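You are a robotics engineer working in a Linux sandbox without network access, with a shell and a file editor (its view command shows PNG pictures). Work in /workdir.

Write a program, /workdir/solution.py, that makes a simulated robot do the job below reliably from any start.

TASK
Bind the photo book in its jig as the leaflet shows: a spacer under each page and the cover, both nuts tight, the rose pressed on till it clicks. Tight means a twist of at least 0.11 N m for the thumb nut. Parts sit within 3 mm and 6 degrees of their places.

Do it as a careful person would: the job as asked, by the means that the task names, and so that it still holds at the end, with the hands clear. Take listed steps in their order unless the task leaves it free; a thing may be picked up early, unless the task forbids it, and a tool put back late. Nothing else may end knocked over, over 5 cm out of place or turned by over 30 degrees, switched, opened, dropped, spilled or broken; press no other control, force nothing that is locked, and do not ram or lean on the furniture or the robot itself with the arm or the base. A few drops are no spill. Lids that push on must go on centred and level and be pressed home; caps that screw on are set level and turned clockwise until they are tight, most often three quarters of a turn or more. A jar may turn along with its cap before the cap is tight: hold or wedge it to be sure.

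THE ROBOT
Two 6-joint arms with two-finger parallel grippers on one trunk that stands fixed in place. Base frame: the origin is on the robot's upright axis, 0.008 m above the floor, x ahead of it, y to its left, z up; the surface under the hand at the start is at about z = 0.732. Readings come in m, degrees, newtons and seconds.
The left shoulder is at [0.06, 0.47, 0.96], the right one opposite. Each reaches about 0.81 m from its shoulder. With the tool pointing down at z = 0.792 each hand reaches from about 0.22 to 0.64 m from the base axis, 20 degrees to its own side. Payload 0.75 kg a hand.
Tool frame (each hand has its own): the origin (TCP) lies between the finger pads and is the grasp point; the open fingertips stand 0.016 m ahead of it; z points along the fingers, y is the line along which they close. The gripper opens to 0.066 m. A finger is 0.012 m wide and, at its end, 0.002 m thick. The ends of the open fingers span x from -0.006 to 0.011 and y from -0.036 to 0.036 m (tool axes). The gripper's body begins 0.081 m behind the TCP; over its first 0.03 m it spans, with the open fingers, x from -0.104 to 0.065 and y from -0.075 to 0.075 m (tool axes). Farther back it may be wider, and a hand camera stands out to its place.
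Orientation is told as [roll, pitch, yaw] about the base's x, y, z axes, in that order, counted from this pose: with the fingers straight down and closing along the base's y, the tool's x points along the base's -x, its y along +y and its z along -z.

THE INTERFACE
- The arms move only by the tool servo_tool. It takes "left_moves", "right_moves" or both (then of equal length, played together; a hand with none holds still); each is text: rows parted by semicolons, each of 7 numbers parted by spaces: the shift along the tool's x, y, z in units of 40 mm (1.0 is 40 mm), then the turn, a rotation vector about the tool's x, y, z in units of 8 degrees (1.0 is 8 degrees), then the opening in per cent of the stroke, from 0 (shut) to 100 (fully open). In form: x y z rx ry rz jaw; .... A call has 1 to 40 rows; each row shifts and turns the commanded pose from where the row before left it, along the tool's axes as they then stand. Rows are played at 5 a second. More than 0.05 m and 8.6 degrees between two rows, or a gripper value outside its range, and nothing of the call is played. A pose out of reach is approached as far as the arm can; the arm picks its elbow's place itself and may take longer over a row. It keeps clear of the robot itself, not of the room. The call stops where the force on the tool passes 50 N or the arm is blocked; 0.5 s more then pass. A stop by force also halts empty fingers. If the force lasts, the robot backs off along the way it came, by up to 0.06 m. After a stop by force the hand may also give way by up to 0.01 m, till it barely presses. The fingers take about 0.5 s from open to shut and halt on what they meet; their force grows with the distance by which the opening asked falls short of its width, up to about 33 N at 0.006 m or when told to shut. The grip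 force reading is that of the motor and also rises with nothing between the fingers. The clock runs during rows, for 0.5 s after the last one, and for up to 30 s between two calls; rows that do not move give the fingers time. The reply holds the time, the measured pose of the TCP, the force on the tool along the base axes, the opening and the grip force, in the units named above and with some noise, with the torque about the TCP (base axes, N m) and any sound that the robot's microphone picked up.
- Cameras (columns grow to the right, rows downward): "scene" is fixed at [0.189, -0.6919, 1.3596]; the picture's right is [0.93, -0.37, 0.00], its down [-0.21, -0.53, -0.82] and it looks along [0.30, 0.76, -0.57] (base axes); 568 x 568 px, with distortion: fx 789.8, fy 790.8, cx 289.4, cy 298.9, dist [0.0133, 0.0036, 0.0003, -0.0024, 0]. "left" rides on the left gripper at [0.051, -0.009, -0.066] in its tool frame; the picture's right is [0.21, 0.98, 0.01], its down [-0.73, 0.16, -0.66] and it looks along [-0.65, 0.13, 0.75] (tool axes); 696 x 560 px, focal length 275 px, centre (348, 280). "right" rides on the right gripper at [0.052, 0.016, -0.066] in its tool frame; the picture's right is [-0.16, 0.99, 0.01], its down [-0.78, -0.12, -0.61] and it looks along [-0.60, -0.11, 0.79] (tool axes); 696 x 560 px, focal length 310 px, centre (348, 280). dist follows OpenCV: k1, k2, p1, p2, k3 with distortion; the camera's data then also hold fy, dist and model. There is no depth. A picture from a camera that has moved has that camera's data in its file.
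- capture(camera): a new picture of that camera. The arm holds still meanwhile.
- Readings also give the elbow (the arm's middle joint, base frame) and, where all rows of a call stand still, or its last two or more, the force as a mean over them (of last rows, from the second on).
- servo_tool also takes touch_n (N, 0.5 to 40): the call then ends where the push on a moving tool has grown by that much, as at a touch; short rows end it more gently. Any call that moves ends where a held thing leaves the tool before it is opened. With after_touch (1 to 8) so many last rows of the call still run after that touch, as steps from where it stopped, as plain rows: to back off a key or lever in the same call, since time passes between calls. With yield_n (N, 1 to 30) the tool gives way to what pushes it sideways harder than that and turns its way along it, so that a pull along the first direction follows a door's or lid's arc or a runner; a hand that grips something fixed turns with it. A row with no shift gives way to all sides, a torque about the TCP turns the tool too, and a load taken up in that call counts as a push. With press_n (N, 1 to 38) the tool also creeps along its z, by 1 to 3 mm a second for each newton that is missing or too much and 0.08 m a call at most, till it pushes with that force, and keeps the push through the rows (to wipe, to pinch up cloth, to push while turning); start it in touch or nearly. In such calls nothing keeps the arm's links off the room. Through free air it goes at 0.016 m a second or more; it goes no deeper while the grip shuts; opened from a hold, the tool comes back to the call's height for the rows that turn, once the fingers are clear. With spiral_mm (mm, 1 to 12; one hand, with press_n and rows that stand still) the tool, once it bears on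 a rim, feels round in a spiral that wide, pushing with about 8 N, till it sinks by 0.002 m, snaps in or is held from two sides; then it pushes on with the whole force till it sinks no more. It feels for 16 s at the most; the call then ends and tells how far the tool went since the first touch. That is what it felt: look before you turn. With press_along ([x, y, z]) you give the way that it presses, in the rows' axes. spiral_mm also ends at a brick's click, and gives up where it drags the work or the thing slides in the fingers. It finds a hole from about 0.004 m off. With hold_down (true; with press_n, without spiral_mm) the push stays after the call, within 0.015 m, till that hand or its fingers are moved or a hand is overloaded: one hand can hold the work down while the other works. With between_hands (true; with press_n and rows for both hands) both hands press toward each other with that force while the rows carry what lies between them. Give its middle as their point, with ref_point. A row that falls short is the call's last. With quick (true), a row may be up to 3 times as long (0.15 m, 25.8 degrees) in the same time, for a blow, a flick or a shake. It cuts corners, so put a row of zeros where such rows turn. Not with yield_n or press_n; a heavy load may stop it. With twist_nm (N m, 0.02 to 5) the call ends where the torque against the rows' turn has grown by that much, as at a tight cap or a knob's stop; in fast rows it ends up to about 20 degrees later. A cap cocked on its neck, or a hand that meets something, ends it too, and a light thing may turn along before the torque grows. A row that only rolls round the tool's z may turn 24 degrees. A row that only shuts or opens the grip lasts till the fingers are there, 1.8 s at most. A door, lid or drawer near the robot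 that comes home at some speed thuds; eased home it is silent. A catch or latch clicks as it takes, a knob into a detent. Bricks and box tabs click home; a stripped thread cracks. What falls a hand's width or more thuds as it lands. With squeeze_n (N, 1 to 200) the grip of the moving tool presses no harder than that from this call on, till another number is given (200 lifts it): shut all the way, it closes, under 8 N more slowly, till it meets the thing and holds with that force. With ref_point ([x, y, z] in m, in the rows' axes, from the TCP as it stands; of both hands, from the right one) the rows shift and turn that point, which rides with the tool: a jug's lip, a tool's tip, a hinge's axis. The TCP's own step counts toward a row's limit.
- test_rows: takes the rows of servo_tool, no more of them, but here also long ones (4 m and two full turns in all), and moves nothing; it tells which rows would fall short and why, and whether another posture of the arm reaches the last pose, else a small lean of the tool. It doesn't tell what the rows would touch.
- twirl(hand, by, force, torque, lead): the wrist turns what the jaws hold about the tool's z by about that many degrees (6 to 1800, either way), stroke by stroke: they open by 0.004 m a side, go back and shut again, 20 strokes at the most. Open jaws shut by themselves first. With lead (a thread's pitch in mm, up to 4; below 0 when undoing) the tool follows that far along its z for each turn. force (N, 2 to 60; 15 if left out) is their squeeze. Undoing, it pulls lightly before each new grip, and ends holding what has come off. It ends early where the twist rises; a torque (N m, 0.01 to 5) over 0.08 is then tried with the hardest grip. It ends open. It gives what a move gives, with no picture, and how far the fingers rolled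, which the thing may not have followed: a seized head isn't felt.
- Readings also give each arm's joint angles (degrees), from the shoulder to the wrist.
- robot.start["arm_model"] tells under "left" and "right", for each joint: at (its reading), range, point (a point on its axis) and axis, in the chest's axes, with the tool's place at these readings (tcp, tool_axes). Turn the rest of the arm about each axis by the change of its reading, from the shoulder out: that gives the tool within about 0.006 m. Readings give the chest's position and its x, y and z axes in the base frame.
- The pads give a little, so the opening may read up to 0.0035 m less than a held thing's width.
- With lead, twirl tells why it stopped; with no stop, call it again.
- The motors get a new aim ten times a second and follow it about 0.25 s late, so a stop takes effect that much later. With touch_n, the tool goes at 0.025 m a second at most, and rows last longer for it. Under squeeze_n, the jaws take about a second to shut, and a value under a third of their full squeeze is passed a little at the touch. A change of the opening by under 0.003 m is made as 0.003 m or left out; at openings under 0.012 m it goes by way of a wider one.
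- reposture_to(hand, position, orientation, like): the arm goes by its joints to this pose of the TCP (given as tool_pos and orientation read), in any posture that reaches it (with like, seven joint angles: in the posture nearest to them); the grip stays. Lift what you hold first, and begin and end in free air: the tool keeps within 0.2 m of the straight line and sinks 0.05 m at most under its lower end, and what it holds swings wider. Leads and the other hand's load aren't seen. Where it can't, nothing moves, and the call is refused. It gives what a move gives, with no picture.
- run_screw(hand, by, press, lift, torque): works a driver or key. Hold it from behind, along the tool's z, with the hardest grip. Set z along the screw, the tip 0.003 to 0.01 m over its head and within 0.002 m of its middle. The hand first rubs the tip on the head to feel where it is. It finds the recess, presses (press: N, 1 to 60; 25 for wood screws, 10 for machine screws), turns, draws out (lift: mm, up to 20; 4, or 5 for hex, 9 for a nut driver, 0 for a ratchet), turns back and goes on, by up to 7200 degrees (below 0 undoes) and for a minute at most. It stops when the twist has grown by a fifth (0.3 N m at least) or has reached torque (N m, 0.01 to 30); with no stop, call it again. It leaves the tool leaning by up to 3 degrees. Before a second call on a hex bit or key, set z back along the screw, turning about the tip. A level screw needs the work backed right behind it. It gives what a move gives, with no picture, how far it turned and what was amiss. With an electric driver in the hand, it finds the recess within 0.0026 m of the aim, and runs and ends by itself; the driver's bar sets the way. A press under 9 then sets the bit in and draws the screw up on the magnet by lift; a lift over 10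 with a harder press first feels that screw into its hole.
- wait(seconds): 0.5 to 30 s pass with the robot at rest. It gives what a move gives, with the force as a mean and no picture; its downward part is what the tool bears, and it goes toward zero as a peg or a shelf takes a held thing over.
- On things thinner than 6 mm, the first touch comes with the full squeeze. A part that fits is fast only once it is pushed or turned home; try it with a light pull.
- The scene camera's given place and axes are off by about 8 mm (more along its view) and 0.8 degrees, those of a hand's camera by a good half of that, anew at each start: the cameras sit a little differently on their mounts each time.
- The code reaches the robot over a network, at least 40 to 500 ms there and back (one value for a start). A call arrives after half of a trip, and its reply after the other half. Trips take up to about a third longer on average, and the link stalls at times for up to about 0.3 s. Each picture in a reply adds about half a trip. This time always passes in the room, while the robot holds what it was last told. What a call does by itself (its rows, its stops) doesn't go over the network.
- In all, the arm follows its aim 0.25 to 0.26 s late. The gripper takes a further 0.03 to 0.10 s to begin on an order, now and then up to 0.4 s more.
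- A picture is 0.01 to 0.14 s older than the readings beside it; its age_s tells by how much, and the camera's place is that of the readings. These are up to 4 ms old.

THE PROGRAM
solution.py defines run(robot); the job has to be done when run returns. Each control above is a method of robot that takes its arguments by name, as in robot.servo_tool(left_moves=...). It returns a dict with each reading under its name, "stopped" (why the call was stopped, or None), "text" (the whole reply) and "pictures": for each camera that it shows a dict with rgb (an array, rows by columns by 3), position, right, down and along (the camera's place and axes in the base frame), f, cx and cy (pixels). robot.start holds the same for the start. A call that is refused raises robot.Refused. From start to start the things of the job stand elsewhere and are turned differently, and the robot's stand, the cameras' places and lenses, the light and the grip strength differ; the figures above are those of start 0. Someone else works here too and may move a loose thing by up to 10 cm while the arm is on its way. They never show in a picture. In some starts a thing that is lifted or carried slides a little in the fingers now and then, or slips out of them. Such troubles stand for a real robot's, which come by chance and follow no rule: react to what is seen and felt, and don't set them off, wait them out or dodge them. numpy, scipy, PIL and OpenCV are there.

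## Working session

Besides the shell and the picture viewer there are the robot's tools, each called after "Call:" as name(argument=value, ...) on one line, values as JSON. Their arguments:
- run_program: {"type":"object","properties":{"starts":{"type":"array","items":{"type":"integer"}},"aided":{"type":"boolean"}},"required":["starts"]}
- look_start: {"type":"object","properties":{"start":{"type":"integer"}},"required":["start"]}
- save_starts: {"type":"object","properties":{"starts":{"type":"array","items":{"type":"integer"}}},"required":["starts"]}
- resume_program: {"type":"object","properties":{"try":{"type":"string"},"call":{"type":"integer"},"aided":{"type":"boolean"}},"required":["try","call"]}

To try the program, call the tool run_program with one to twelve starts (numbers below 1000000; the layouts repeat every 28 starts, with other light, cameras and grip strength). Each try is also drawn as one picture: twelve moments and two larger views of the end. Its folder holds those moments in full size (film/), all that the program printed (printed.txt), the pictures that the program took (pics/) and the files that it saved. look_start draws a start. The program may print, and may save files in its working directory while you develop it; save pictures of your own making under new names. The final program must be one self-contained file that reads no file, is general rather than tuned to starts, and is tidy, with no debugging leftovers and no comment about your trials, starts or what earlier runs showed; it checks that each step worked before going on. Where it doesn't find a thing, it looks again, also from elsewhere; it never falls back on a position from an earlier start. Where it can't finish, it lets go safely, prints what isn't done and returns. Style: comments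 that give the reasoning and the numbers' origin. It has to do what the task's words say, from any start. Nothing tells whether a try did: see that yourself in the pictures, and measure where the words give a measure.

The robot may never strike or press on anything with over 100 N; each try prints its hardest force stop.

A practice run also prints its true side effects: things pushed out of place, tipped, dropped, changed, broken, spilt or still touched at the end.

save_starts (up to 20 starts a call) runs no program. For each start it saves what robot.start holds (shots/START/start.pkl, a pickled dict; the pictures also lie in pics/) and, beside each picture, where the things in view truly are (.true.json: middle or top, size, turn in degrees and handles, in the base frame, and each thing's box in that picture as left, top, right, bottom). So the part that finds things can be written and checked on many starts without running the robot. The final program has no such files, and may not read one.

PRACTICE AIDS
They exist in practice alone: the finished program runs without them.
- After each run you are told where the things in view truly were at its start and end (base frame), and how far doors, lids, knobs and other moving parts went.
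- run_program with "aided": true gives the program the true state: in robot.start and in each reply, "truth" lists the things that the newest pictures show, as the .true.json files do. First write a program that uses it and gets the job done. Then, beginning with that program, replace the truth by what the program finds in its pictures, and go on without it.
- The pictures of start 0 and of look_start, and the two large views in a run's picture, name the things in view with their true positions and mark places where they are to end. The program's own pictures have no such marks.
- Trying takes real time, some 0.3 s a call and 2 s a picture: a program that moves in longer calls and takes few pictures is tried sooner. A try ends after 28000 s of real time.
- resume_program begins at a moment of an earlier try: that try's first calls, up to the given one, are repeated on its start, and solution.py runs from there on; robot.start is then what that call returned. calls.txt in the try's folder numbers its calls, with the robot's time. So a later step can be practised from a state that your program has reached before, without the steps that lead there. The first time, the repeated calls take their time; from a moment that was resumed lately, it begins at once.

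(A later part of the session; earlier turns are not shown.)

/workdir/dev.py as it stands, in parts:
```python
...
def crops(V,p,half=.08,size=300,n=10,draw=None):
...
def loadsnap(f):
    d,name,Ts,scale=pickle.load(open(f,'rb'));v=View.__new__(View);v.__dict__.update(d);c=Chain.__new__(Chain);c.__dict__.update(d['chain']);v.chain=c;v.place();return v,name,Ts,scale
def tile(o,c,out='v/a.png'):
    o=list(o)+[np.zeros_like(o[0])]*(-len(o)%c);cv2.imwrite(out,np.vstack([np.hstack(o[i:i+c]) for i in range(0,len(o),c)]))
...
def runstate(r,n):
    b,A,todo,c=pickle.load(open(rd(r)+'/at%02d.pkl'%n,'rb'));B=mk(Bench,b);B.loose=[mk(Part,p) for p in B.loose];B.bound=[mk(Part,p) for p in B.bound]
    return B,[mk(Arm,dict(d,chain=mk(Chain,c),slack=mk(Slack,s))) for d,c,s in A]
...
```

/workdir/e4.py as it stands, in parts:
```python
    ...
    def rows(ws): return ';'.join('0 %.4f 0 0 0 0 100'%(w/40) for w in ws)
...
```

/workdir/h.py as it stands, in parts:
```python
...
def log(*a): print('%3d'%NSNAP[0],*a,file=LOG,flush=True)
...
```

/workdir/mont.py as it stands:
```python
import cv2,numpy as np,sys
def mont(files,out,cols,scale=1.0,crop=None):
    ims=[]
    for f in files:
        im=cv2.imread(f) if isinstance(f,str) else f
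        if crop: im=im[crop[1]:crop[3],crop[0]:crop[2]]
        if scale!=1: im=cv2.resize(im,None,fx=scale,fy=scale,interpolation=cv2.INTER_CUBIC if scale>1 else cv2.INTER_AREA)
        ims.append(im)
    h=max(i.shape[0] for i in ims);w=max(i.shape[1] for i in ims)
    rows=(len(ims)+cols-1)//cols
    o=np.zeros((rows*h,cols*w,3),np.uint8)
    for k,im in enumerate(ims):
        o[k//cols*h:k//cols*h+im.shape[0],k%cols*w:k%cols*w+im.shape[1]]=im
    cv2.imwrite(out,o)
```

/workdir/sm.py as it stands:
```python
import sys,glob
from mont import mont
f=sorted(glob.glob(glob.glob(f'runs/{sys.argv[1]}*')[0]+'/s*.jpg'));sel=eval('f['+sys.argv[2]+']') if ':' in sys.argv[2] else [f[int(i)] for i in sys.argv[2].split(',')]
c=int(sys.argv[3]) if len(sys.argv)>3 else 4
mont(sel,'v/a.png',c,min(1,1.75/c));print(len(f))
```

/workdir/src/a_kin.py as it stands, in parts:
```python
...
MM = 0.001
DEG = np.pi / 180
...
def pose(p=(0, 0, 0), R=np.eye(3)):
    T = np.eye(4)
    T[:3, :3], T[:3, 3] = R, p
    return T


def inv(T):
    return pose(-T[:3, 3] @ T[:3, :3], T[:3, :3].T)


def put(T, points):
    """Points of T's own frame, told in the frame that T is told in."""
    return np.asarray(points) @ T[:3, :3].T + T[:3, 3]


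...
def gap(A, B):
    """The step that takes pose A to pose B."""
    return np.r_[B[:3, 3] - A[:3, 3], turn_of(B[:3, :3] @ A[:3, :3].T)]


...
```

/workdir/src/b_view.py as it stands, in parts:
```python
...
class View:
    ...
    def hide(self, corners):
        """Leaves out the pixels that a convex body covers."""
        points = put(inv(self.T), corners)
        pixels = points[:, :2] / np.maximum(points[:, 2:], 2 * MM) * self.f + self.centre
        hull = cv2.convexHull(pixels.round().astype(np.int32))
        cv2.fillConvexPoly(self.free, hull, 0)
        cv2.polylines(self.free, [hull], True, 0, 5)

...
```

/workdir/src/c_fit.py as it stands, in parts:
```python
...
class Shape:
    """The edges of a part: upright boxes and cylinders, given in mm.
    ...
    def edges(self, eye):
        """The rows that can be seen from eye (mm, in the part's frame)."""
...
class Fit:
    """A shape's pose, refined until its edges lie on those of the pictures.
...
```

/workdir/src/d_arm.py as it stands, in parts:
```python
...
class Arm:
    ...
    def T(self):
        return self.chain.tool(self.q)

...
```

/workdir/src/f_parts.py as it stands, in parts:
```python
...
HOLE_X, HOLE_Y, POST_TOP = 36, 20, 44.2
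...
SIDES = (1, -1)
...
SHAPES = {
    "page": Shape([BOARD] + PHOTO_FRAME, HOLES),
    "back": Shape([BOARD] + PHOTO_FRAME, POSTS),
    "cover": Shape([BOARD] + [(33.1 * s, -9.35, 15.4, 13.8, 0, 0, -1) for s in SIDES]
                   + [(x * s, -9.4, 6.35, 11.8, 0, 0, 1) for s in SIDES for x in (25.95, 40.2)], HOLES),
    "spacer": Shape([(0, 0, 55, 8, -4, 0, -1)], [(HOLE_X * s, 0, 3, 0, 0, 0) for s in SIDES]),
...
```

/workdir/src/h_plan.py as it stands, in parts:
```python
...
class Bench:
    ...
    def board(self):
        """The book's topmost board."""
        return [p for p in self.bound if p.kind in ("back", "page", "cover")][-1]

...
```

View /workdir/v/a.png

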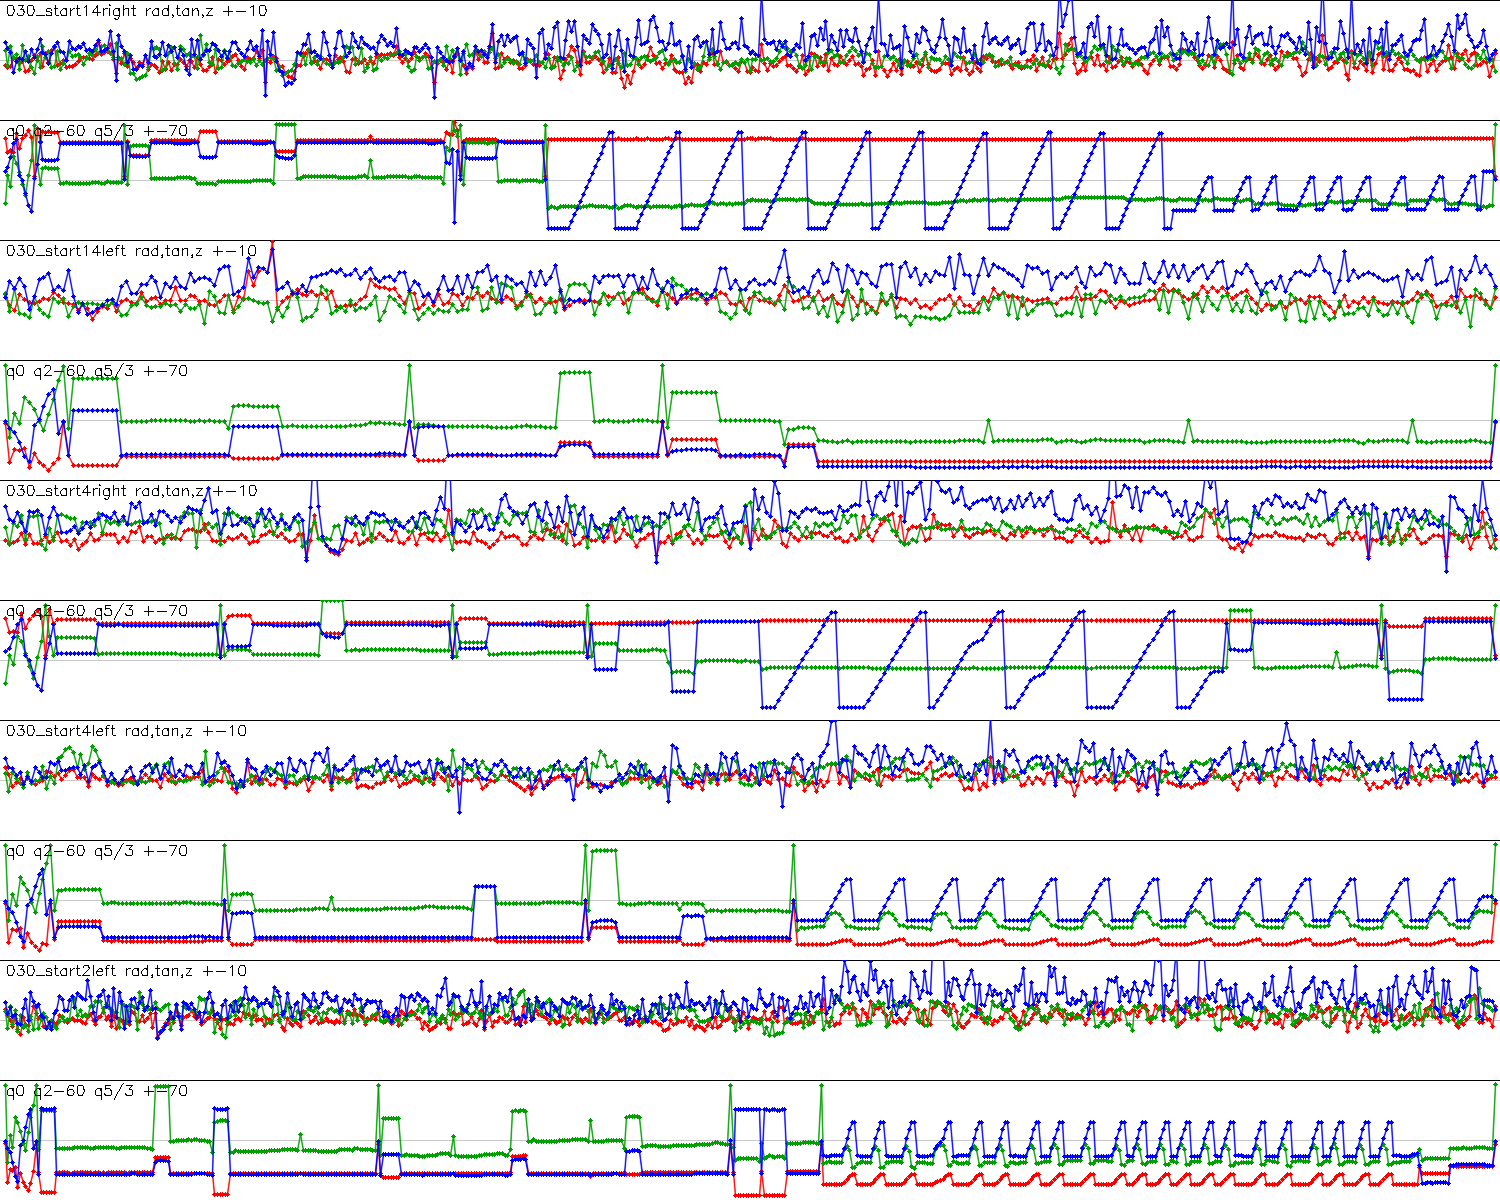

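```bash
cd /workdir && sed -n '/SAVED at10/,$p' runs/030_start2/log.txt | grep 'stroke\|tighten\|TROUB\|twist\|cost\|MISS' | cut -c1-150; echo; sed -n '/SAVED at10/,$p' runs/030_start7/log.txt | grep 'stroke\|tighten\|TROUB\|twist\|cost\|MISS' | cut -c4-150 | uniq -c
```

```text
101 nut right cost 3.6  [574.98 -75.81 760.52] tilt 20 u -3 t 921.8
107     MISSED
109     MISSED
113 tighten left tilt 25 span 95 t 854.7
115     stroke [ -9 -10  -5   6] lo [ 0.82 -0.65  2.31] hi [ 1.67 -0.04  2.5 ] op17.3
116     stroke [ -6  -6 -14  -8] lo [-0.32  0.15 -0.11] hi [0.4  0.91 1.32] op17.2
117     stroke [-13 -10 -16  -7] lo [ 0.33 -0.51  0.66] hi [1.23 1.   2.45] op16.7
118     stroke [ 10  -9 -14   6  -9  -3] lo [-0.68 -0.37  0.75] hi [0.26 1.56 1.81] op16.2
119     stroke [-12 -13 -12  -5] lo [-0.83  0.04  0.  ] hi [0.43 1.06 2.33] op16.2
120     stroke [-14 -14  -9  -7] lo [-0.75  0.17 -0.31] hi [0.24 1.55 0.73] op16.2
121     stroke [-18 -22 -15  -2] lo [-0.67 -0.35 -0.31] hi [-0.02  1.54  1.87] op16.3
122     stroke [-13 -17 -13  -9] lo [-0.79  0.48 -0.17] hi [0.1  2.15 2.48] op16.2
123     stroke [ -8 -16 -10  -7] lo [-0.52 -0.12  0.01] hi [0.67 0.53 1.24] op16.2
124     stroke [-15 -16 -12  -7] lo [ 0.11 -0.71 -0.01] hi [ 1.68 -0.18  0.08] op16.3
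125     stroke [-17  -9 -13  -9] lo [-0.21 -0.05 -0.07] hi [1.24 0.6  0.83] op16.2
126     stroke [-15 -18 -13  -8] lo [-0.13  0.35 -0.13] hi [0.13 1.64 1.19] op16.2
127     stroke [-15 -13 -13  -9] lo [ 0.18 -0.71  0.  ] hi [2.34 0.64 1.84] op16.2
128     stroke [-21 -11 -10  -2] lo [-0.74 -0.16  0.  ] hi [-0.17  1.53  0.69] op16.3
129     stroke [-14 -11  -3  -5] lo [ 0.24 -1.07  0.22] hi [ 1.81 -0.17  0.54] op16.2
130     stroke [-12 -15 -12 -11] lo [-0.54  0.17 -0.12] hi [0.17 0.89 1.28] op16.3
131     stroke [-14 -12 -12  -3] lo [-0.08 -0.2  -0.03] hi [0.78 1.38 3.03] op16.2
132     stroke [-19 -16 -16 -11] lo [-1.04  0.1  -0.01] hi [0.08 1.45 0.51] op16.2
133     stroke [-11 -11 -13  -4] lo [-0.21  0.46 -0.1 ] hi [0.55 1.31 1.78] op16.3
134     stroke [-14 -18 -11  -4] lo [-0.7  -0.04 -0.22] hi [0.52 0.96 0.  ] op16.2
135     stroke [-11  -8   1  19] lo [-0.08  0.29 -0.33] hi [0.27 1.64 0.42] op16.2
136     stroke [15] lo [0.53 0.04 0.  ] hi [0.53 0.04 0.  ] op16.2
137   twist 0.171 proud -0.13
137 nut left cost 14.1  [577.75  14.64 760.52] tilt 30 u -4 t 1418.1
144 tighten left tilt 5 span 170 t 1467.8
144   TROUBLE tighten a pose is out of the left arm's reach
144 tighten left tilt 5 span 170 t 1471.0
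144   TROUBLE tighten a pose is out of the left arm's reach
144 tighten left tilt 5 span 170 t 1471.0
144   TROUBLE tighten a pose is out of the left arm's reach
144 tighten left tilt 5 span 170 t 1471.0
144   TROUBLE tighten a pose is out of the left arm's reach

      1  nut left cost 0.5  [414.08  87.51 755.74] tilt 5 u 4 t 671.1
      8      MISSED
      1  nut left cost 1.2  [501.74  48.   795.11] tilt 10 u -4 t 858.7
      2      MISSED
      1  tighten left tilt 10 span 135 t 943.3
      1      stroke [-8 -3 -4 -6 -4 -2] lo [-1.88 -0.   -1.17] hi [-0.21  1.53  0.  ] op16.4
      1    TROUBLE tighten a pose is out of the left arm's reach
      1  tighten left tilt 10 span 125 t 976.3
      1    TROUBLE tighten a pose is out of the left arm's reach
      1  tighten left tilt 10 span 125 t 978.9
      1    TROUBLE tighten a pose is out of the left arm's reach
      1  tighten left tilt 10 span 120 t 981.6
      1      stroke [-5 -5 -6 -7 -9] lo [-0.71  0.6   0.48] hi [-0.09  1.07  0.77] op16.8
      1      stroke [-6 -1 -7 -3 -5] lo [-0.01 -1.35  0.  ] hi [ 0.8  -0.33  0.45] op16.2
      1      stroke [  0 -10 -10  -3  -4] lo [-0.68  0.38 -0.49] hi [0.79 0.72 3.17] op16.0
      1      stroke [-4 -2  3  3  3] lo [ 0.21 -2.39  4.76] hi [ 1.53 -0.66  5.16] op16.7
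      1      stroke [-1 -6 -2 -6 -4] lo [-0.68  0.05  0.  ] hi [0.3  0.29 1.74] op16.4
      1      stroke [-4 -4 -6 -1 -4] lo [-1.11  0.   -2.01] hi [0.06 0.39 0.  ] op16.0
      1      stroke [-11  -8  -3  -8   0] lo [-0.5  -0.28 -0.31] hi [0.74 0.38 1.17] op16.7
      1      stroke [-10  -8  -6  -6   3] lo [-0.66  0.3   0.37] hi [-0.31  0.83  2.24] op16.2
      1      stroke [-5 -7 -4 -5  2] lo [-0.87  0.67 -0.09] hi [-0.04  1.51  2.93] op16.0
      1      stroke [-3 -8 -4 -2 -4] lo [-0.69  0.21 -0.09] hi [-0.14  0.85  1.54] op16.8
      1      stroke [-5 -9  3  0 -1] lo [-1.56  0.27 -0.12] hi [-0.3   0.9   3.24] op16.2
      1      stroke [-6 -7 -7  3 -2] lo [-1.3   0.41 -0.04] hi [-0.09  1.04  3.41] op16.1
      1      stroke [ -2 -10  -5  -6  -2] lo [-1.15 -0.28 -0.3 ] hi [-0.59  0.94  2.57] op16.8
      1      stroke [-4 -3  2 -7 -1] lo [-0.9  -1.48  2.19] hi [ 1.15 -0.86  2.76] op16.0
      1      stroke [-3  0  9 10 13 20] lo [-0.02  0.1  -0.02] hi [0.85 0.59 2.49] op16.0
      1    twist 0.164 proud 0.42
      1  nut left cost 15.1  [600.    26.19 755.74] tilt 35 u -4 t 1285.3
      9      MISSED
      1    TROUBLE mount the part did not go on
      1  nut left cost 11.4  [604.7   22.54 796.17] tilt 35 u -5 t 1484.0
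      9      MISSED
      1    TROUBLE mount the part did not go on
      1  nut left cost 13.0  [604.78  24.69 796.51] tilt 30 u -5 t 1677.4
      1    TROUBLE mount the part cannot be made out in the fingers
      1  nut left cost 13.9  [603.77  24.74 796.22] tilt 30 u -5 t 1729.0
      9      MISSED
      1    TROUBLE mount the part did not go on
      1  nut left cost 12.4  [604.    25.44 795.89] tilt 30 u -5 t 1927.1
      1    TROUBLE mount the fingers did not get down beside the part
      1  nut left cost 11.6  [604.53  24.5  796.42] tilt 35 u -5 t 1951.1
      8      MISSED
      1    TROUBLE mount a pose is out of the left arm's reach
      1  nut left cost 16.3  [606.95  22.47 796.08] tilt 35 u -5 t 2122.7
      9      MISSED
      1    TROUBLE mount the part did not go on
```

```bash
cd /workdir && sed -n '/SAVED at10/,$p' runs/030_start7/log.txt | head -75 | cut -c1-110; python sm.py 030_start7 87,91,92,93,96,97,98,99
```

```text
 87 SAVED at10 call 440 t 671.1
 87 nut left cost 0.5  [414.08  87.51 755.74] tilt 5 u 4 t 671.1
 87     book [ 0.08 -0.24 -0.48 -0.02 -0.   -0.01] q0.95
 87     posts [-0.12  0.13 -0.08] q0.75 0.95
 88     see nut [-0.08 -0.1   0.46  0.17 -0.17  0.  ] z10.92 q0.97
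 89     see nut [-0.6  -0.02  0.55  0.12 -0.08  0.  ] z11.01 q0.95
 90       home 1 [0.36 0.71 1.42 0.34 0.13 0.13]
 90       home 1 [ 0.41  0.48 -0.19 -0.29 -0.44  0.35]
 90     shut op 16.2 gf 33.3 F [-5.1, 5.5, 3.9] M [-0.15, -0.21, 0.02]
 90     hold [ 0.1  -0.31  0.46 -0.26 -0.69 -0.01] q0.96 op16.2
 91     hold [-0.16  0.12 -0.46 -0.41 -0.09 -0.  ] q0.88 op16.2
 92     book [-0.3   0.2   0.04 -0.01  0.   -0.05] q0.93
 92     posts [0. 0. 0.] q0.00 0.01
 92       home 4 [ 0.19  0.29 -0.08 -0.65 -0.16 -0.1 ]
 92       in [-0.11  0.69 -0.87 -0.56 -0.12 -0.1 ]
 92       in [-0.01  0.59 -1.27 -0.56 -0.12 -0.1 ]
 92       in [-0.01  0.59 -1.27 -0.56 -0.12 -0.1 ]
 92       in [-0.01  0.59 -1.27 -0.56 -0.12 -0.1 ]
 92       in [-0.01  0.59 -1.27 -0.56 -0.12 -0.1 ]
 92     hold [-0.05  0.03 -0.07  0.01 -0.13  0.  ] q0.95 op16.2
 93     MISSED
 93     hold [ 0.03  0.   -0.01 -0.07  0.14 -0.  ] q0.86 op16.2
 94     book [-0.01 -0.19 -0.27 -0.03 -0.    0.02] q0.93
 94     posts [0. 0. 0.] q0.00 0.01
 94       home 5 [ 0.22 -0.13  0.24  0.38  0.58  0.09]
 94       in [-0.29  0.27 -1.06  0.38  0.58  0.08]
 94       in [-0.29  0.27 -1.06  0.38  0.58  0.08]
 94       in [-0.1   0.67 -2.36  0.38  0.58  0.18]
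 94       in [-0.2   0.67 -2.35  0.38  0.58  0.18]
 94       in [-0.2   0.67 -2.35  0.38  0.58  0.18]
 94       in [-0.2   0.67 -2.35  0.38  0.58  0.18]
 94     hold [-0.04 -0.01  0.06 -0.08 -0.34 -0.  ] q0.95 op16.2
 95     MISSED
 95     hold [ 0.12 -0.04  0.16  0.18  0.26  0.  ] q0.92 op16.2
 96     book [-0.99  0.73  0.57 -0.03  0.01 -0.14] q0.97
 96     posts [0.08 0.03 0.16] q0.65 0.53
 96     hold [-0.07  0.04 -0.2  -0.17  0.09 -0.  ] q0.91 op16.2
 97     book [ 0.1  -0.2  -0.28 -0.03 -0.    0.02] q0.94
 97     posts [0. 0. 0.] q0.00 0.01
 97       home 8 [ 0.41  0.02  0.51 -0.24  0.32  0.14]
 97       in [ 0.41  0.02  0.11 -0.19  0.23  0.15]
 97       in [ 0.31  0.12  0.21 -0.19  0.23  0.15]
 97       in [ 0.2   0.32  0.41 -0.19  0.23  0.15]
 97       in [ 0.1   0.42  0.52 -0.15  0.37  0.14]
 97       in [ 0.3   0.32  0.61 -0.19  0.23  0.15]
 97     hold [-0.07  0.05 -0.16  0.05 -0.12  0.  ] q0.90 op16.2
 98     MISSED
 98     hold [ 0.06 -0.04  0.08  0.03  0.24  0.  ] q0.91 op16.2
 99     book [-0.27  0.18 -0.19 -0.02 -0.    0.02] q0.92
 99     posts [0. 0. 0.] q0.00 0.01
 99       home 1 [ 0.28 -0.25  0.72 -0.11  0.13  0.25]
 99       in [ 0.08 -0.05  0.93 -0.02  0.17  0.25]
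 99       in [ 0.08 -0.05  0.93 -0.02  0.18  0.15]
 99       in [-0.02  0.05  0.92 -0.11  0.13  0.15]
 99       in [-0.02  0.05  0.92 -0.11  0.13  0.15]
 99       in [-0.02  0.05  0.92 -0.11  0.13  0.15]
 99     hold [-0.03 -0.01  0.04 -0.01 -0.09  0.  ] q0.90 op16.2
100     MISSED
100     hold [ 0.03  0.01 -0.03 -0.14  0.11  0.  ] q0.93 op16.2
101     book [ 0.21  0.03  0.09 -0.01  0.01  0.  ] q0.94
101     posts [0. 0. 0.] q0.00 0.01
101       home 7 [ 0.37  0.03 -0.39 -0.4  -0.02  0.05]
101       in [ 0.47  0.03  0.7  -0.49 -0.06  0.15]
101       in [ 0.37  0.13  0.81 -0.4  -0.02  0.15]
101       in [ 0.47  0.03  0.7  -0.49 -0.06  0.15]
101       in [ 0.26  0.23  0.8  -0.49 -0.06  0.15]
101       in [ 0.46  0.13  0.59 -0.54 -0.19  0.06]
101     hold [-0.02  0.02  0.03 -0.12  0.02 -0.  ] q0.90 op16.2
102     MISSED
102     hold [ 0.07  0.    0.07 -0.    0.    0.  ] q0.89 op16.2
103     book [ 0.88 -0.91  0.5  -0.02  0.01 -0.  ] q0.96
103     posts [-0.06  0.01  0.24] q0.59 0.51
103     hold [-0.02  0.06 -0.12 -0.31  0.06 -0.  ] q0.89 op16.2
104     book [ 0.07 -0.21 -0.41 -0.03 -0.    0.04] q0.94
104     posts [0. 0. 0.] q0.00 0.01
351
```

View /workdir/v/a.png

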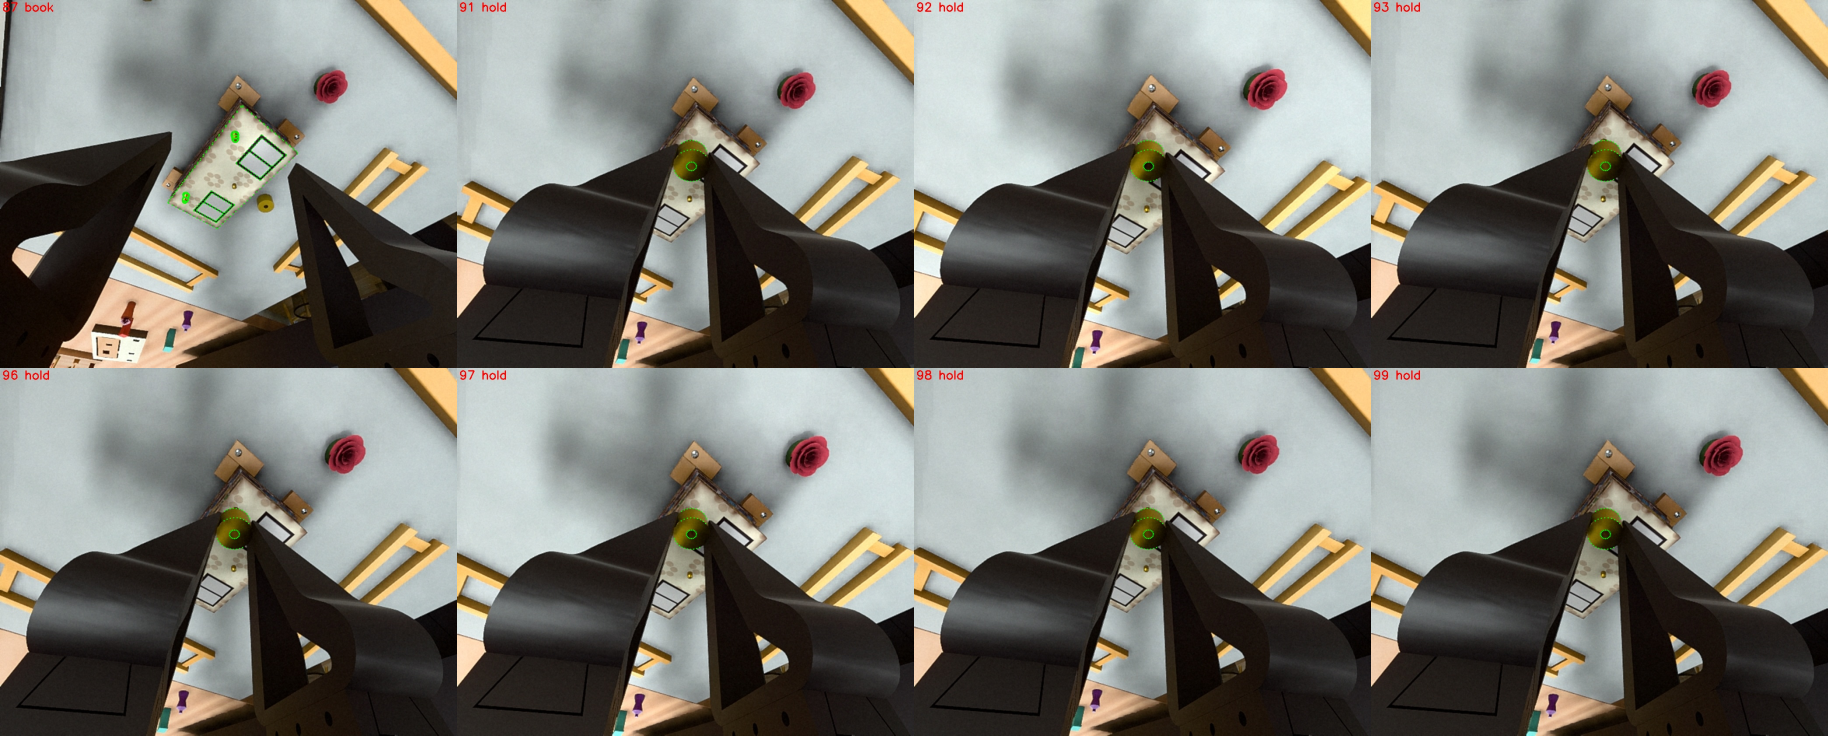

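```bash
cd /workdir && cat > th.py <<'EOF'
import sys,glob,re
import numpy as np
for r in sorted(glob.glob(f'runs/{sys.argv[1]}*')):
    o='';last=None;n=0;print(r)
    for l in open(r+'/log.txt'):
        w=l.split()
        if ' cost ' in l or 'SAVED' in l or 'tighten' in l:
            if last is not None and ('MISS' in o or len(sys.argv)>2): print(' ',(o+' OK(%d)'%n).replace('MISS','')[:230])
            o=' '.join([w[0],w[1],w[2][0],w[4],'t'+w[-5]]) if ' cost ' in l else '';last=None;n=0
        elif len(w)>1 and w[1]=='in': last=np.array(re.findall(r'-?\d+\.\d*',l),float);n+=1
        elif 'nohome' in l: o+=' nh'
        elif 'MISSED' in l: o+=' MISS(%.1f %.1f|%.1f)'%tuple(last[:3]);n=0
EOF
python th.py 030
```

```text
runs/030_start14
  38 yellow r 0.0 t20 (-0.0 -0.4|-1.8) (-1.1 -0.3|-4.5) (-0.2 -0.1|-3.6) OK(3)
  92 nut l 2.3 t15 (0.2 0.9|-0.7) (-0.3 0.5|-1.8) (-0.1 0.4|-2.6) nh (-0.0 0.4|0.6) (-0.2 -0.3|0.2) (-0.4 0.3|-0.3) (-0.5 0.6|-2.2) (0.5 -0.3|-2.4) OK(4)
runs/030_start2
  0 spacer l 0.0 t20 (-0.3 -0.3|1.0) OK(4)
  17 spacer l 0.0 t20 (-0.9 0.6|-0.6) (-0.8 0.3|-1.5) nh OK(5)
  37 spacer l 0.1 t20 (-0.3 -0.5|1.9) (0.1 -0.4|-1.6) OK(7)
  51 yellow l 0.0 t20 (-0.3 0.4|-1.4) (0.0 0.4|-3.9) OK(4)
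  66 spacer l 0.0 t20 (-0.2 0.5|-3.3) OK(8)
  101 nut r 3.6 t20 nh (-0.4 -0.4|0.0) (0.2 -0.4|-2.1) nh OK(2)
runs/030_start4
  30 spacer l 0.0 t20 (0.2 0.3|-0.9) (-0.7 0.2|-1.0) (0.0 0.4|-3.1) OK(7)
  44 yellow l 0.0 t20 (0.0 0.4|-1.6) OK(4)
  100 nut r 4.4 t20 (0.2 0.1|0.1) (-0.2 -0.1|-0.2) OK(3)
runs/030_start7
  87 nut l 0.5 t5 (-0.0 0.6|-1.3) (-0.2 0.7|-2.4) (0.3 0.3|0.6) (-0.0 0.1|0.9) (0.5 0.1|0.6) (0.0 -0.3|0.8) (-0.1 -0.1|0.8) (-0.3 0.8|-2.7) OK(5)
  113 nut l 1.2 t10 nh (-0.2 0.1|0.6) (0.1 0.2|-0.1) OK(4)
  147 nut l 15.1 t35 (0.9 -0.2|1.5) (-0.8 0.9|-2.7) nh (-0.1 0.0|1.8) (0.4 -0.5|1.7) (0.3 0.1|1.1) (-0.0 -0.4|1.4) nh (0.4 -0.2|1.5) nh (0.2 0.4|0.8) (0.1 -0.1|0.8) OK(0)
  184 nut l 11.4 t35 (1.2 -0.3|1.7) (-0.0 0.6|1.2) (1.3 -0.1|2.7) (1.4 -0.8|2.6) nh (-0.7 -3.6|1.7) nh (0.8 2.0|0.5) (0.2 0.1|1.2) (0.7 0.2|0.8) nh (0.5 0.5|1.1) OK(0)
  232 nut l 13.9 t30 (1.3 -0.2|1.3) (-0.4 1.1|-2.6) (-0.9 0.5|0.3) (0.1 -0.3|-1.2) (-0.5 0.6|-1.0) (-0.1 0.2|-1.5) (-0.0 0.3|-1.4) (-0.2 0.3|-1.3) nh (-0.8 0.1|-1.6) OK(0)
  274 nut l 11.6 t35 nh (1.1 1.6|-2.5) (-0.4 0.9|-1.9) (1.4 -0.1|-2.1) (-0.6 0.1|-1.8) (-0.4 0.8|-2.3) (0.1 0.1|-2.3) (-0.8 0.4|-2.5) (-0.1 0.4|-2.5) OK(0)
```

```bash
cd /workdir && cat > t7.py <<'EOF'
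from dev import *
for r,ids in (('030_start7',list(range(87,104,2))+[124,125,126,130,135,140]),('030_start4',[85,89,90,91,92,93,95,97,99,100,105,111,112,113,116,120,127]),('030_start14',[92,96,97,98,100,110,116,117,118,119]),('030_start2',[101,105,106,111,112,113,114,120,130])):
    B,A=runstate(r,10);T=B.board.T;print(r,B.scale)
    for i in ids:
        v,name,Ts,sc=loadsnap(f'runs/{r}/s{i:03d}.pkl');free=v.free.copy()
        if name!='book': v.hide(put(Ts[0],SHAPES['nut'].rows[:,:3]*B.mm))
        f=Fit([v],SHAPES['cover'],T,sc,[3*MM]*3+[1*DEG]*3+[1e-4]);o=''
        if name!='book':
            v.free=free;n=Fit([v],SHAPES['nut'],pose(Ts[0][:3,3],f.T[:3,:3]),sc,[2*MM]*3+[.1*DEG]*3+[1e-4],(1,.7,.7));o=(put(inv(f.T)@n.T,[0,0,-12*B.mm])/B.mm,put(inv(f.T)@Ts[0],[0,0,-12*B.mm])/B.mm)
        else: o=[put(inv(f.T)@Ts[1],np.array([36*s,20,44])*B.mm)/B.mm for s in SIDES]
        print(i,name,gap(T,f.T)/U,'q%.2f'%f.quality,'eye',(put(inv(f.T),v.T[:3,3])/MM).round(),*o)
EOF
python t7.py
```

```text
030_start7 0.9467499243281382
87 book [-0.01 -0.17 -0.68  0.03  0.1  -0.02] q0.96 eye [ 69.  51. 130.] [35.56 19.37  8.69] [-36.44  19.18   8.98]
89 see [-0.95 -0.42  0.24  0.36  0.02  0.09] q0.95 eye [  -4. -107.   84.] [-15.07 -67.06 -37.01] [-15.11 -66.89 -37.38]
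91 hold [-0.09 -0.09 -0.24 -0.02  0.11  0.02] q0.93 eye [ 70.  49. 114.] [37.4  20.79 22.02] [37.48 20.93 22.12]
93 hold [-0.16 -0.26 -0.6  -0.03  0.1   0.02] q0.94 eye [ 69.  48. 112.] [36.78 19.82 20.32] [36.81 19.94 20.36]
95 hold [-1.18  0.49 -0.07 -0.14 -0.   -0.13] q0.96 eye [ 43.  18. 112.] [  7.43 -13.01  21.88] [  7.33 -12.99  22.  ]
97 hold [-0.94  0.13 -0.08 -0.33  0.48  0.17] q0.91 eye [ 69.  48. 101.] [35.54 19.22  8.6 ] [35.5  19.34  8.66]
99 hold [-1.1   0.35 -0.35 -0.02  0.13 -0.04] q0.91 eye [ 68.  48. 101.] [35.41 19.1   9.27] [35.39 19.16  9.29]
101 hold [-0.07 -0.62 -0.48  0.05  0.18 -0.03] q0.95 eye [ 67.  47. 102.] [34.59 19.08  9.34] [34.63 19.16  9.22]
103 hold [-0.19 -0.67 -0.37 -0.04  0.18 -0.04] q0.94 eye [ 69.  48. 111.] [36.6  19.95 18.81] [36.68 20.08 18.85]
124 see [-1.18  0.74 -0.06  0.04 -0.09  0.27] q0.95 eye [ 73.  21. 109.] [36.47 20.44  4.33] [36.41 20.5   4.27]
125 see [ 1.35 -0.19  0.1   0.08 -0.25  0.24] q0.95 eye [ 68. -36. 112.] [36.3  19.28  3.77] [36.3  19.19  3.9 ]
126 see [ 1.07 -0.38  0.15 -0.06 -0.07  0.22] q0.96 eye [ 71. -35.  92.] [36.26 19.22  3.79] [36.2  19.28  3.76]
130 see [ 1.49 -0.64  0.24 -0.02 -0.23 -0.01] q0.94 eye [ 60. -41.  94.] [36.33 19.38  3.47] [36.26 19.43  3.39]
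135 see [ 0.51 -1.47 -0.05 -0.05 -0.18  1.16] q0.94 eye [ 57. -41.  84.] [35.39 19.22  2.33] [35.33 19.2   2.37]
140 see [ 0.58 -1.5   0.05 -0.05 -0.29  1.08] q0.92 eye [ 57. -41.  87.] [35.38 19.35  1.05] [35.37 19.27  1.14]
030_start4 0.9728423129328362
85 book [ 0.15 -0.17 -0.04 -0.03  0.41  0.02] q0.96 eye [-14.  33. 123.] [35.74 19.54  9.61] [-36.26  19.41   9.41]
89 hold [ 0.31 -0.09 -0.   -0.05  0.46  0.01] q0.96 eye [-13.  33. 106.] [35.03 19.48 19.06] [34.87 19.61 19.25]
90 hold [ 0.07 -0.31 -0.07 -0.06  0.6  -0.11] q0.95 eye [-12.  32.  94.] [35.68 19.41  6.39] [35.56 19.67  6.48]
91 see [ 0.07  0.05 -0.09 -0.01  0.37 -0.01] q0.96 eye [-13.  34. 108.] [35.43 19.77  4.29] [35.36 19.92  4.44]
92 see [ 0.17 -0.35 -0.21 -0.08  0.43  0.02] q0.97 eye [ 15.  75. 112.] [35.54 19.85  4.36] [35.51 19.96  4.47]
93 see [ 0.1  -0.06 -0.03 -0.13  0.35  0.05] q0.96 eye [14. 76. 94.] [35.55 19.79  4.17] [35.55 19.85  4.16]
95 see [-0.28 -0.85  0.02 -0.13  0.37 -0.07] q0.96 eye [16. 75. 86.] [35.6  19.89  2.65] [35.5 20.1  2.9]
97 see [ 0.36 -0.36 -0.13 -0.12  0.4  -0.61] q0.96 eye [16. 75. 86.] [35.67 19.95  1.15] [35.58 20.29  1.52]
99 see [ 1.02  0.83  0.08 -0.22  0.57  0.33] q0.95 eye [93. -3. 99.] [36.43 19.02 -0.15] [36.55 19.09  0.07]
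100 book [1.06 0.81 0.22 0.14 0.46 0.24] q0.92 eye [-62.  32. 132.] [36.12 19.37  9.59] [-35.88  19.26   9.2 ]
105 hold [1.03 0.78 0.03 0.03 0.38 0.25] q0.85 eye [-63.  34. 105.] [-35.85  19.55   9.92] [-35.7   19.61   9.82]
111 see [ 0.45  0.48 -0.01  0.09  0.63  0.64] q0.92 eye [-62.  32. 117.] [-35.87  19.12   4.48] [-35.75  19.35   4.58]
112 see [ 0.93  0.46 -0.15 -0.    0.14  0.68] q0.88 eye [ -7. -33. 111.] [-35.55  19.16   3.85] [-35.5   19.05   4.08]
113 see [ 0.58  0.56  0.06 -0.11  0.19  0.65] q0.87 eye [ -7. -34.  86.] [-35.42  18.95   4.19] [-35.47  19.02   4.11]
116 see [ 1.12 -0.1  -0.1  -0.05  0.09  0.29] q0.85 eye [ -6. -34.  88.] [-35.55  18.94   3.28] [-35.54  18.94   3.29]
120 see [ 0.89  0.65  0.12 -0.09  0.23  0.17] q0.84 eye [ -7. -35.  87.] [-35.68  19.11   1.89] [-35.66  19.08   1.97]
127 see [ 0.84  0.56  0.58 -0.09  0.49 -0.02] q0.97 eye [-85. -18.  95.] [-35.78  19.12  -0.14] [-35.73  19.23  -0.2 ]
030_start14 0.9613339181706949
92 book [-0.18  0.3  -0.08 -0.06  0.13 -0.04] q0.92 eye [ 51.  40. 136.] [36.34 19.79  9.56] [-35.66  19.73   9.9 ]
96 hold [-0.17 -0.06  0.11 -0.13  0.08  0.01] q0.87 eye [ 52.  38. 118.] [36.69 21.35 19.52] [36.69 21.44 19.56]
97 hold [ 0.27 -0.32  0.03 -0.17  0.13  0.18] q0.86 eye [ 51.  36. 108.] [35.15 18.91  9.14] [35.13 18.88  9.2 ]
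98 hold [-0.    0.03  0.27 -0.15  0.05  0.08] q0.86 eye [ 52.  36. 113.] [35.17 19.09 14.2 ] [35.08 19.14 14.52]
100 hold [ 0.07  0.    0.43 -0.    0.15  0.09] q0.94 eye [ 26.   4. 120.] [  7.77 -13.88  21.85] [  7.62 -13.87  21.87]
110 hold [-0.06 -0.12 -0.05 -0.12  0.06  0.19] q0.82 eye [ 53.  38. 118.] [37.46 19.73 19.5 ] [37.42 19.75 19.6 ]
116 hold [-0.86  0.18  0.   -0.21  0.05  0.24] q0.88 eye [ 53.  37. 105.] [35.77 19.81  6.1 ] [35.72 19.86  6.33]
117 see [-0.9  -0.1   0.19 -0.19 -0.07  0.41] q0.92 eye [ 52.  37. 112.] [36.01 20.14  3.82] [35.99 20.19  4.36]
118 see [-0.41 -0.    0.07  0.04  0.06  0.4 ] q0.93 eye [ 10.  59. 111.] [36.08 20.21  4.59] [36.08 20.25  4.55]
119 see [-0.37 -0.1   0.35  0.03  0.05  0.41] q0.94 eye [10. 60. 86.] [36.   20.31  4.77] [36.02 20.33  4.68]
030_start2 0.9722026838445055
101 book [-0.03 -0.19 -0.28  0.04 -0.06  0.  ] q0.96 eye [ 26.  49. 137.] [34.94 20.05  9.63] [-37.06  20.38   9.59]
105 hold [-0.04 -0.23  0.06  0.13 -0.08  0.09] q0.94 eye [ 26.  48. 122.] [33.72 22.99 25.53] [33.76 23.03 25.18]
106 hold [-0.03 -0.03  0.04  0.09 -0.05  0.05] q0.93 eye [ 27.  46. 107.] [35.8  19.53  9.74] [35.88 19.57  9.88]
111 hold [-0.29 -0.52  0.37  0.32 -0.46  0.02] q0.90 eye [ 27.  46. 102.] [35.27 20.59  4.75] [35.31 20.59  4.73]
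112 see [ 0.39  0.28 -0.03  0.09 -0.05  0.37] q0.96 eye [ 29.  45. 116.] [35.2  20.85  5.49] [35.24 20.83  5.23]
113 see [ 0.3   0.3   0.4  -0.23 -0.35  0.26] q0.94 eye [ 43. -56.  89.] [35.42 20.09  4.46] [35.33 20.22  4.41]
114 see [ 0.11  0.02  0.24 -0.25 -0.23  0.22] q0.95 eye [ 45. -57.  69.] [35.39 20.16  4.26] [35.33 20.24  4.27]
120 see [ 1.58  1.15  0.68 -0.23 -0.23 -0.59] q0.95 eye [ 44. -58.  69.] [35.58 19.17  2.86] [35.53 19.26  2.87]
130 see [ 0.19  0.6   0.3  -0.21 -0.28 -0.51] q0.94 eye [ 43. -58.  64.] [35.5  20.14  0.9 ] [35.43 20.24  0.88]
```

```bash
cd /workdir && cat > t7.py <<'EOF'
from dev import *
o=[]
for r,ids in (('030_start7',[87,95,102,109]),('030_start4',[85,100,108]),('030_start14',[92,100,107,114]),('030_start2',[101,109])):
    B,A=runstate(r,10);T=B.board.T
    for i in ids:
        v,name,Ts,sc=loadsnap(f'runs/{r}/s{i:03d}.pkl');free=v.free.copy()
        if name!='book': v.hide(put(Ts[0],SHAPES['nut'].rows[:,:3]*B.mm))
        f=Fit([v],SHAPES['cover'],T,sc,[3*MM]*3+[.1*DEG]*2+[DEG,1e-4]);s=-1 if r[-1]=='4' and r[-2]!='1' and i>99 else 1
        P=f.T@pose(np.array([36*s,20,-35])*B.mm);sh=Shape([],[(0,0,2.5,35,41,0),(0,0,1.5,POST_TOP,POST_TOP,0)])
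        g=Fit([v],sh,P,sc,[.6*MM,.6*MM,.1*MM,.1*DEG,.1*DEG,.1*DEG,1e-4],(1,.7));print(r,i,name,gap(P,g.T)[:3]/MM,'%.2f'%g.quality)
        v.free[:]=1;c=put(P,[0,0,40*B.mm]);rows=sh.edges(put(inv(g.T),v.T[:3,3])/B.mm)
        o+=crops([v],c,.008,200)+crops([v],c,.008,200,draw=[put(g.T,rows[:,:3]*B.mm)])
tile(o,8)
EOF
python t7.py
```

```text
030_start7 87 book [-0.44  0.16  0.01] 0.67
030_start7 95 hold [ 0.41  0.32 -0.  ] 0.94
030_start7 102 hold [0.42 0.29 0.  ] 0.92
030_start7 109 hold [0.44 0.3  0.  ] 0.93
030_start4 85 book [-0.4   0.05  0.  ] 0.85
030_start4 100 book [-0.35  0.09  0.  ] 0.82
030_start4 108 hold [-0.04  0.27  0.  ] 0.62
030_start14 92 book [-0.35  0.01  0.  ] 0.84
030_start14 100 hold [-0.33 -0.14  0.  ] 0.81
030_start14 107 hold [-0.31 -0.14  0.  ] 0.87
030_start14 114 hold [-0.34 -0.11  0.  ] 0.84
030_start2 101 book [ 0.05  0.4  -0.  ] 0.90
030_start2 109 hold [0.1  0.25 0.  ] 0.72
```

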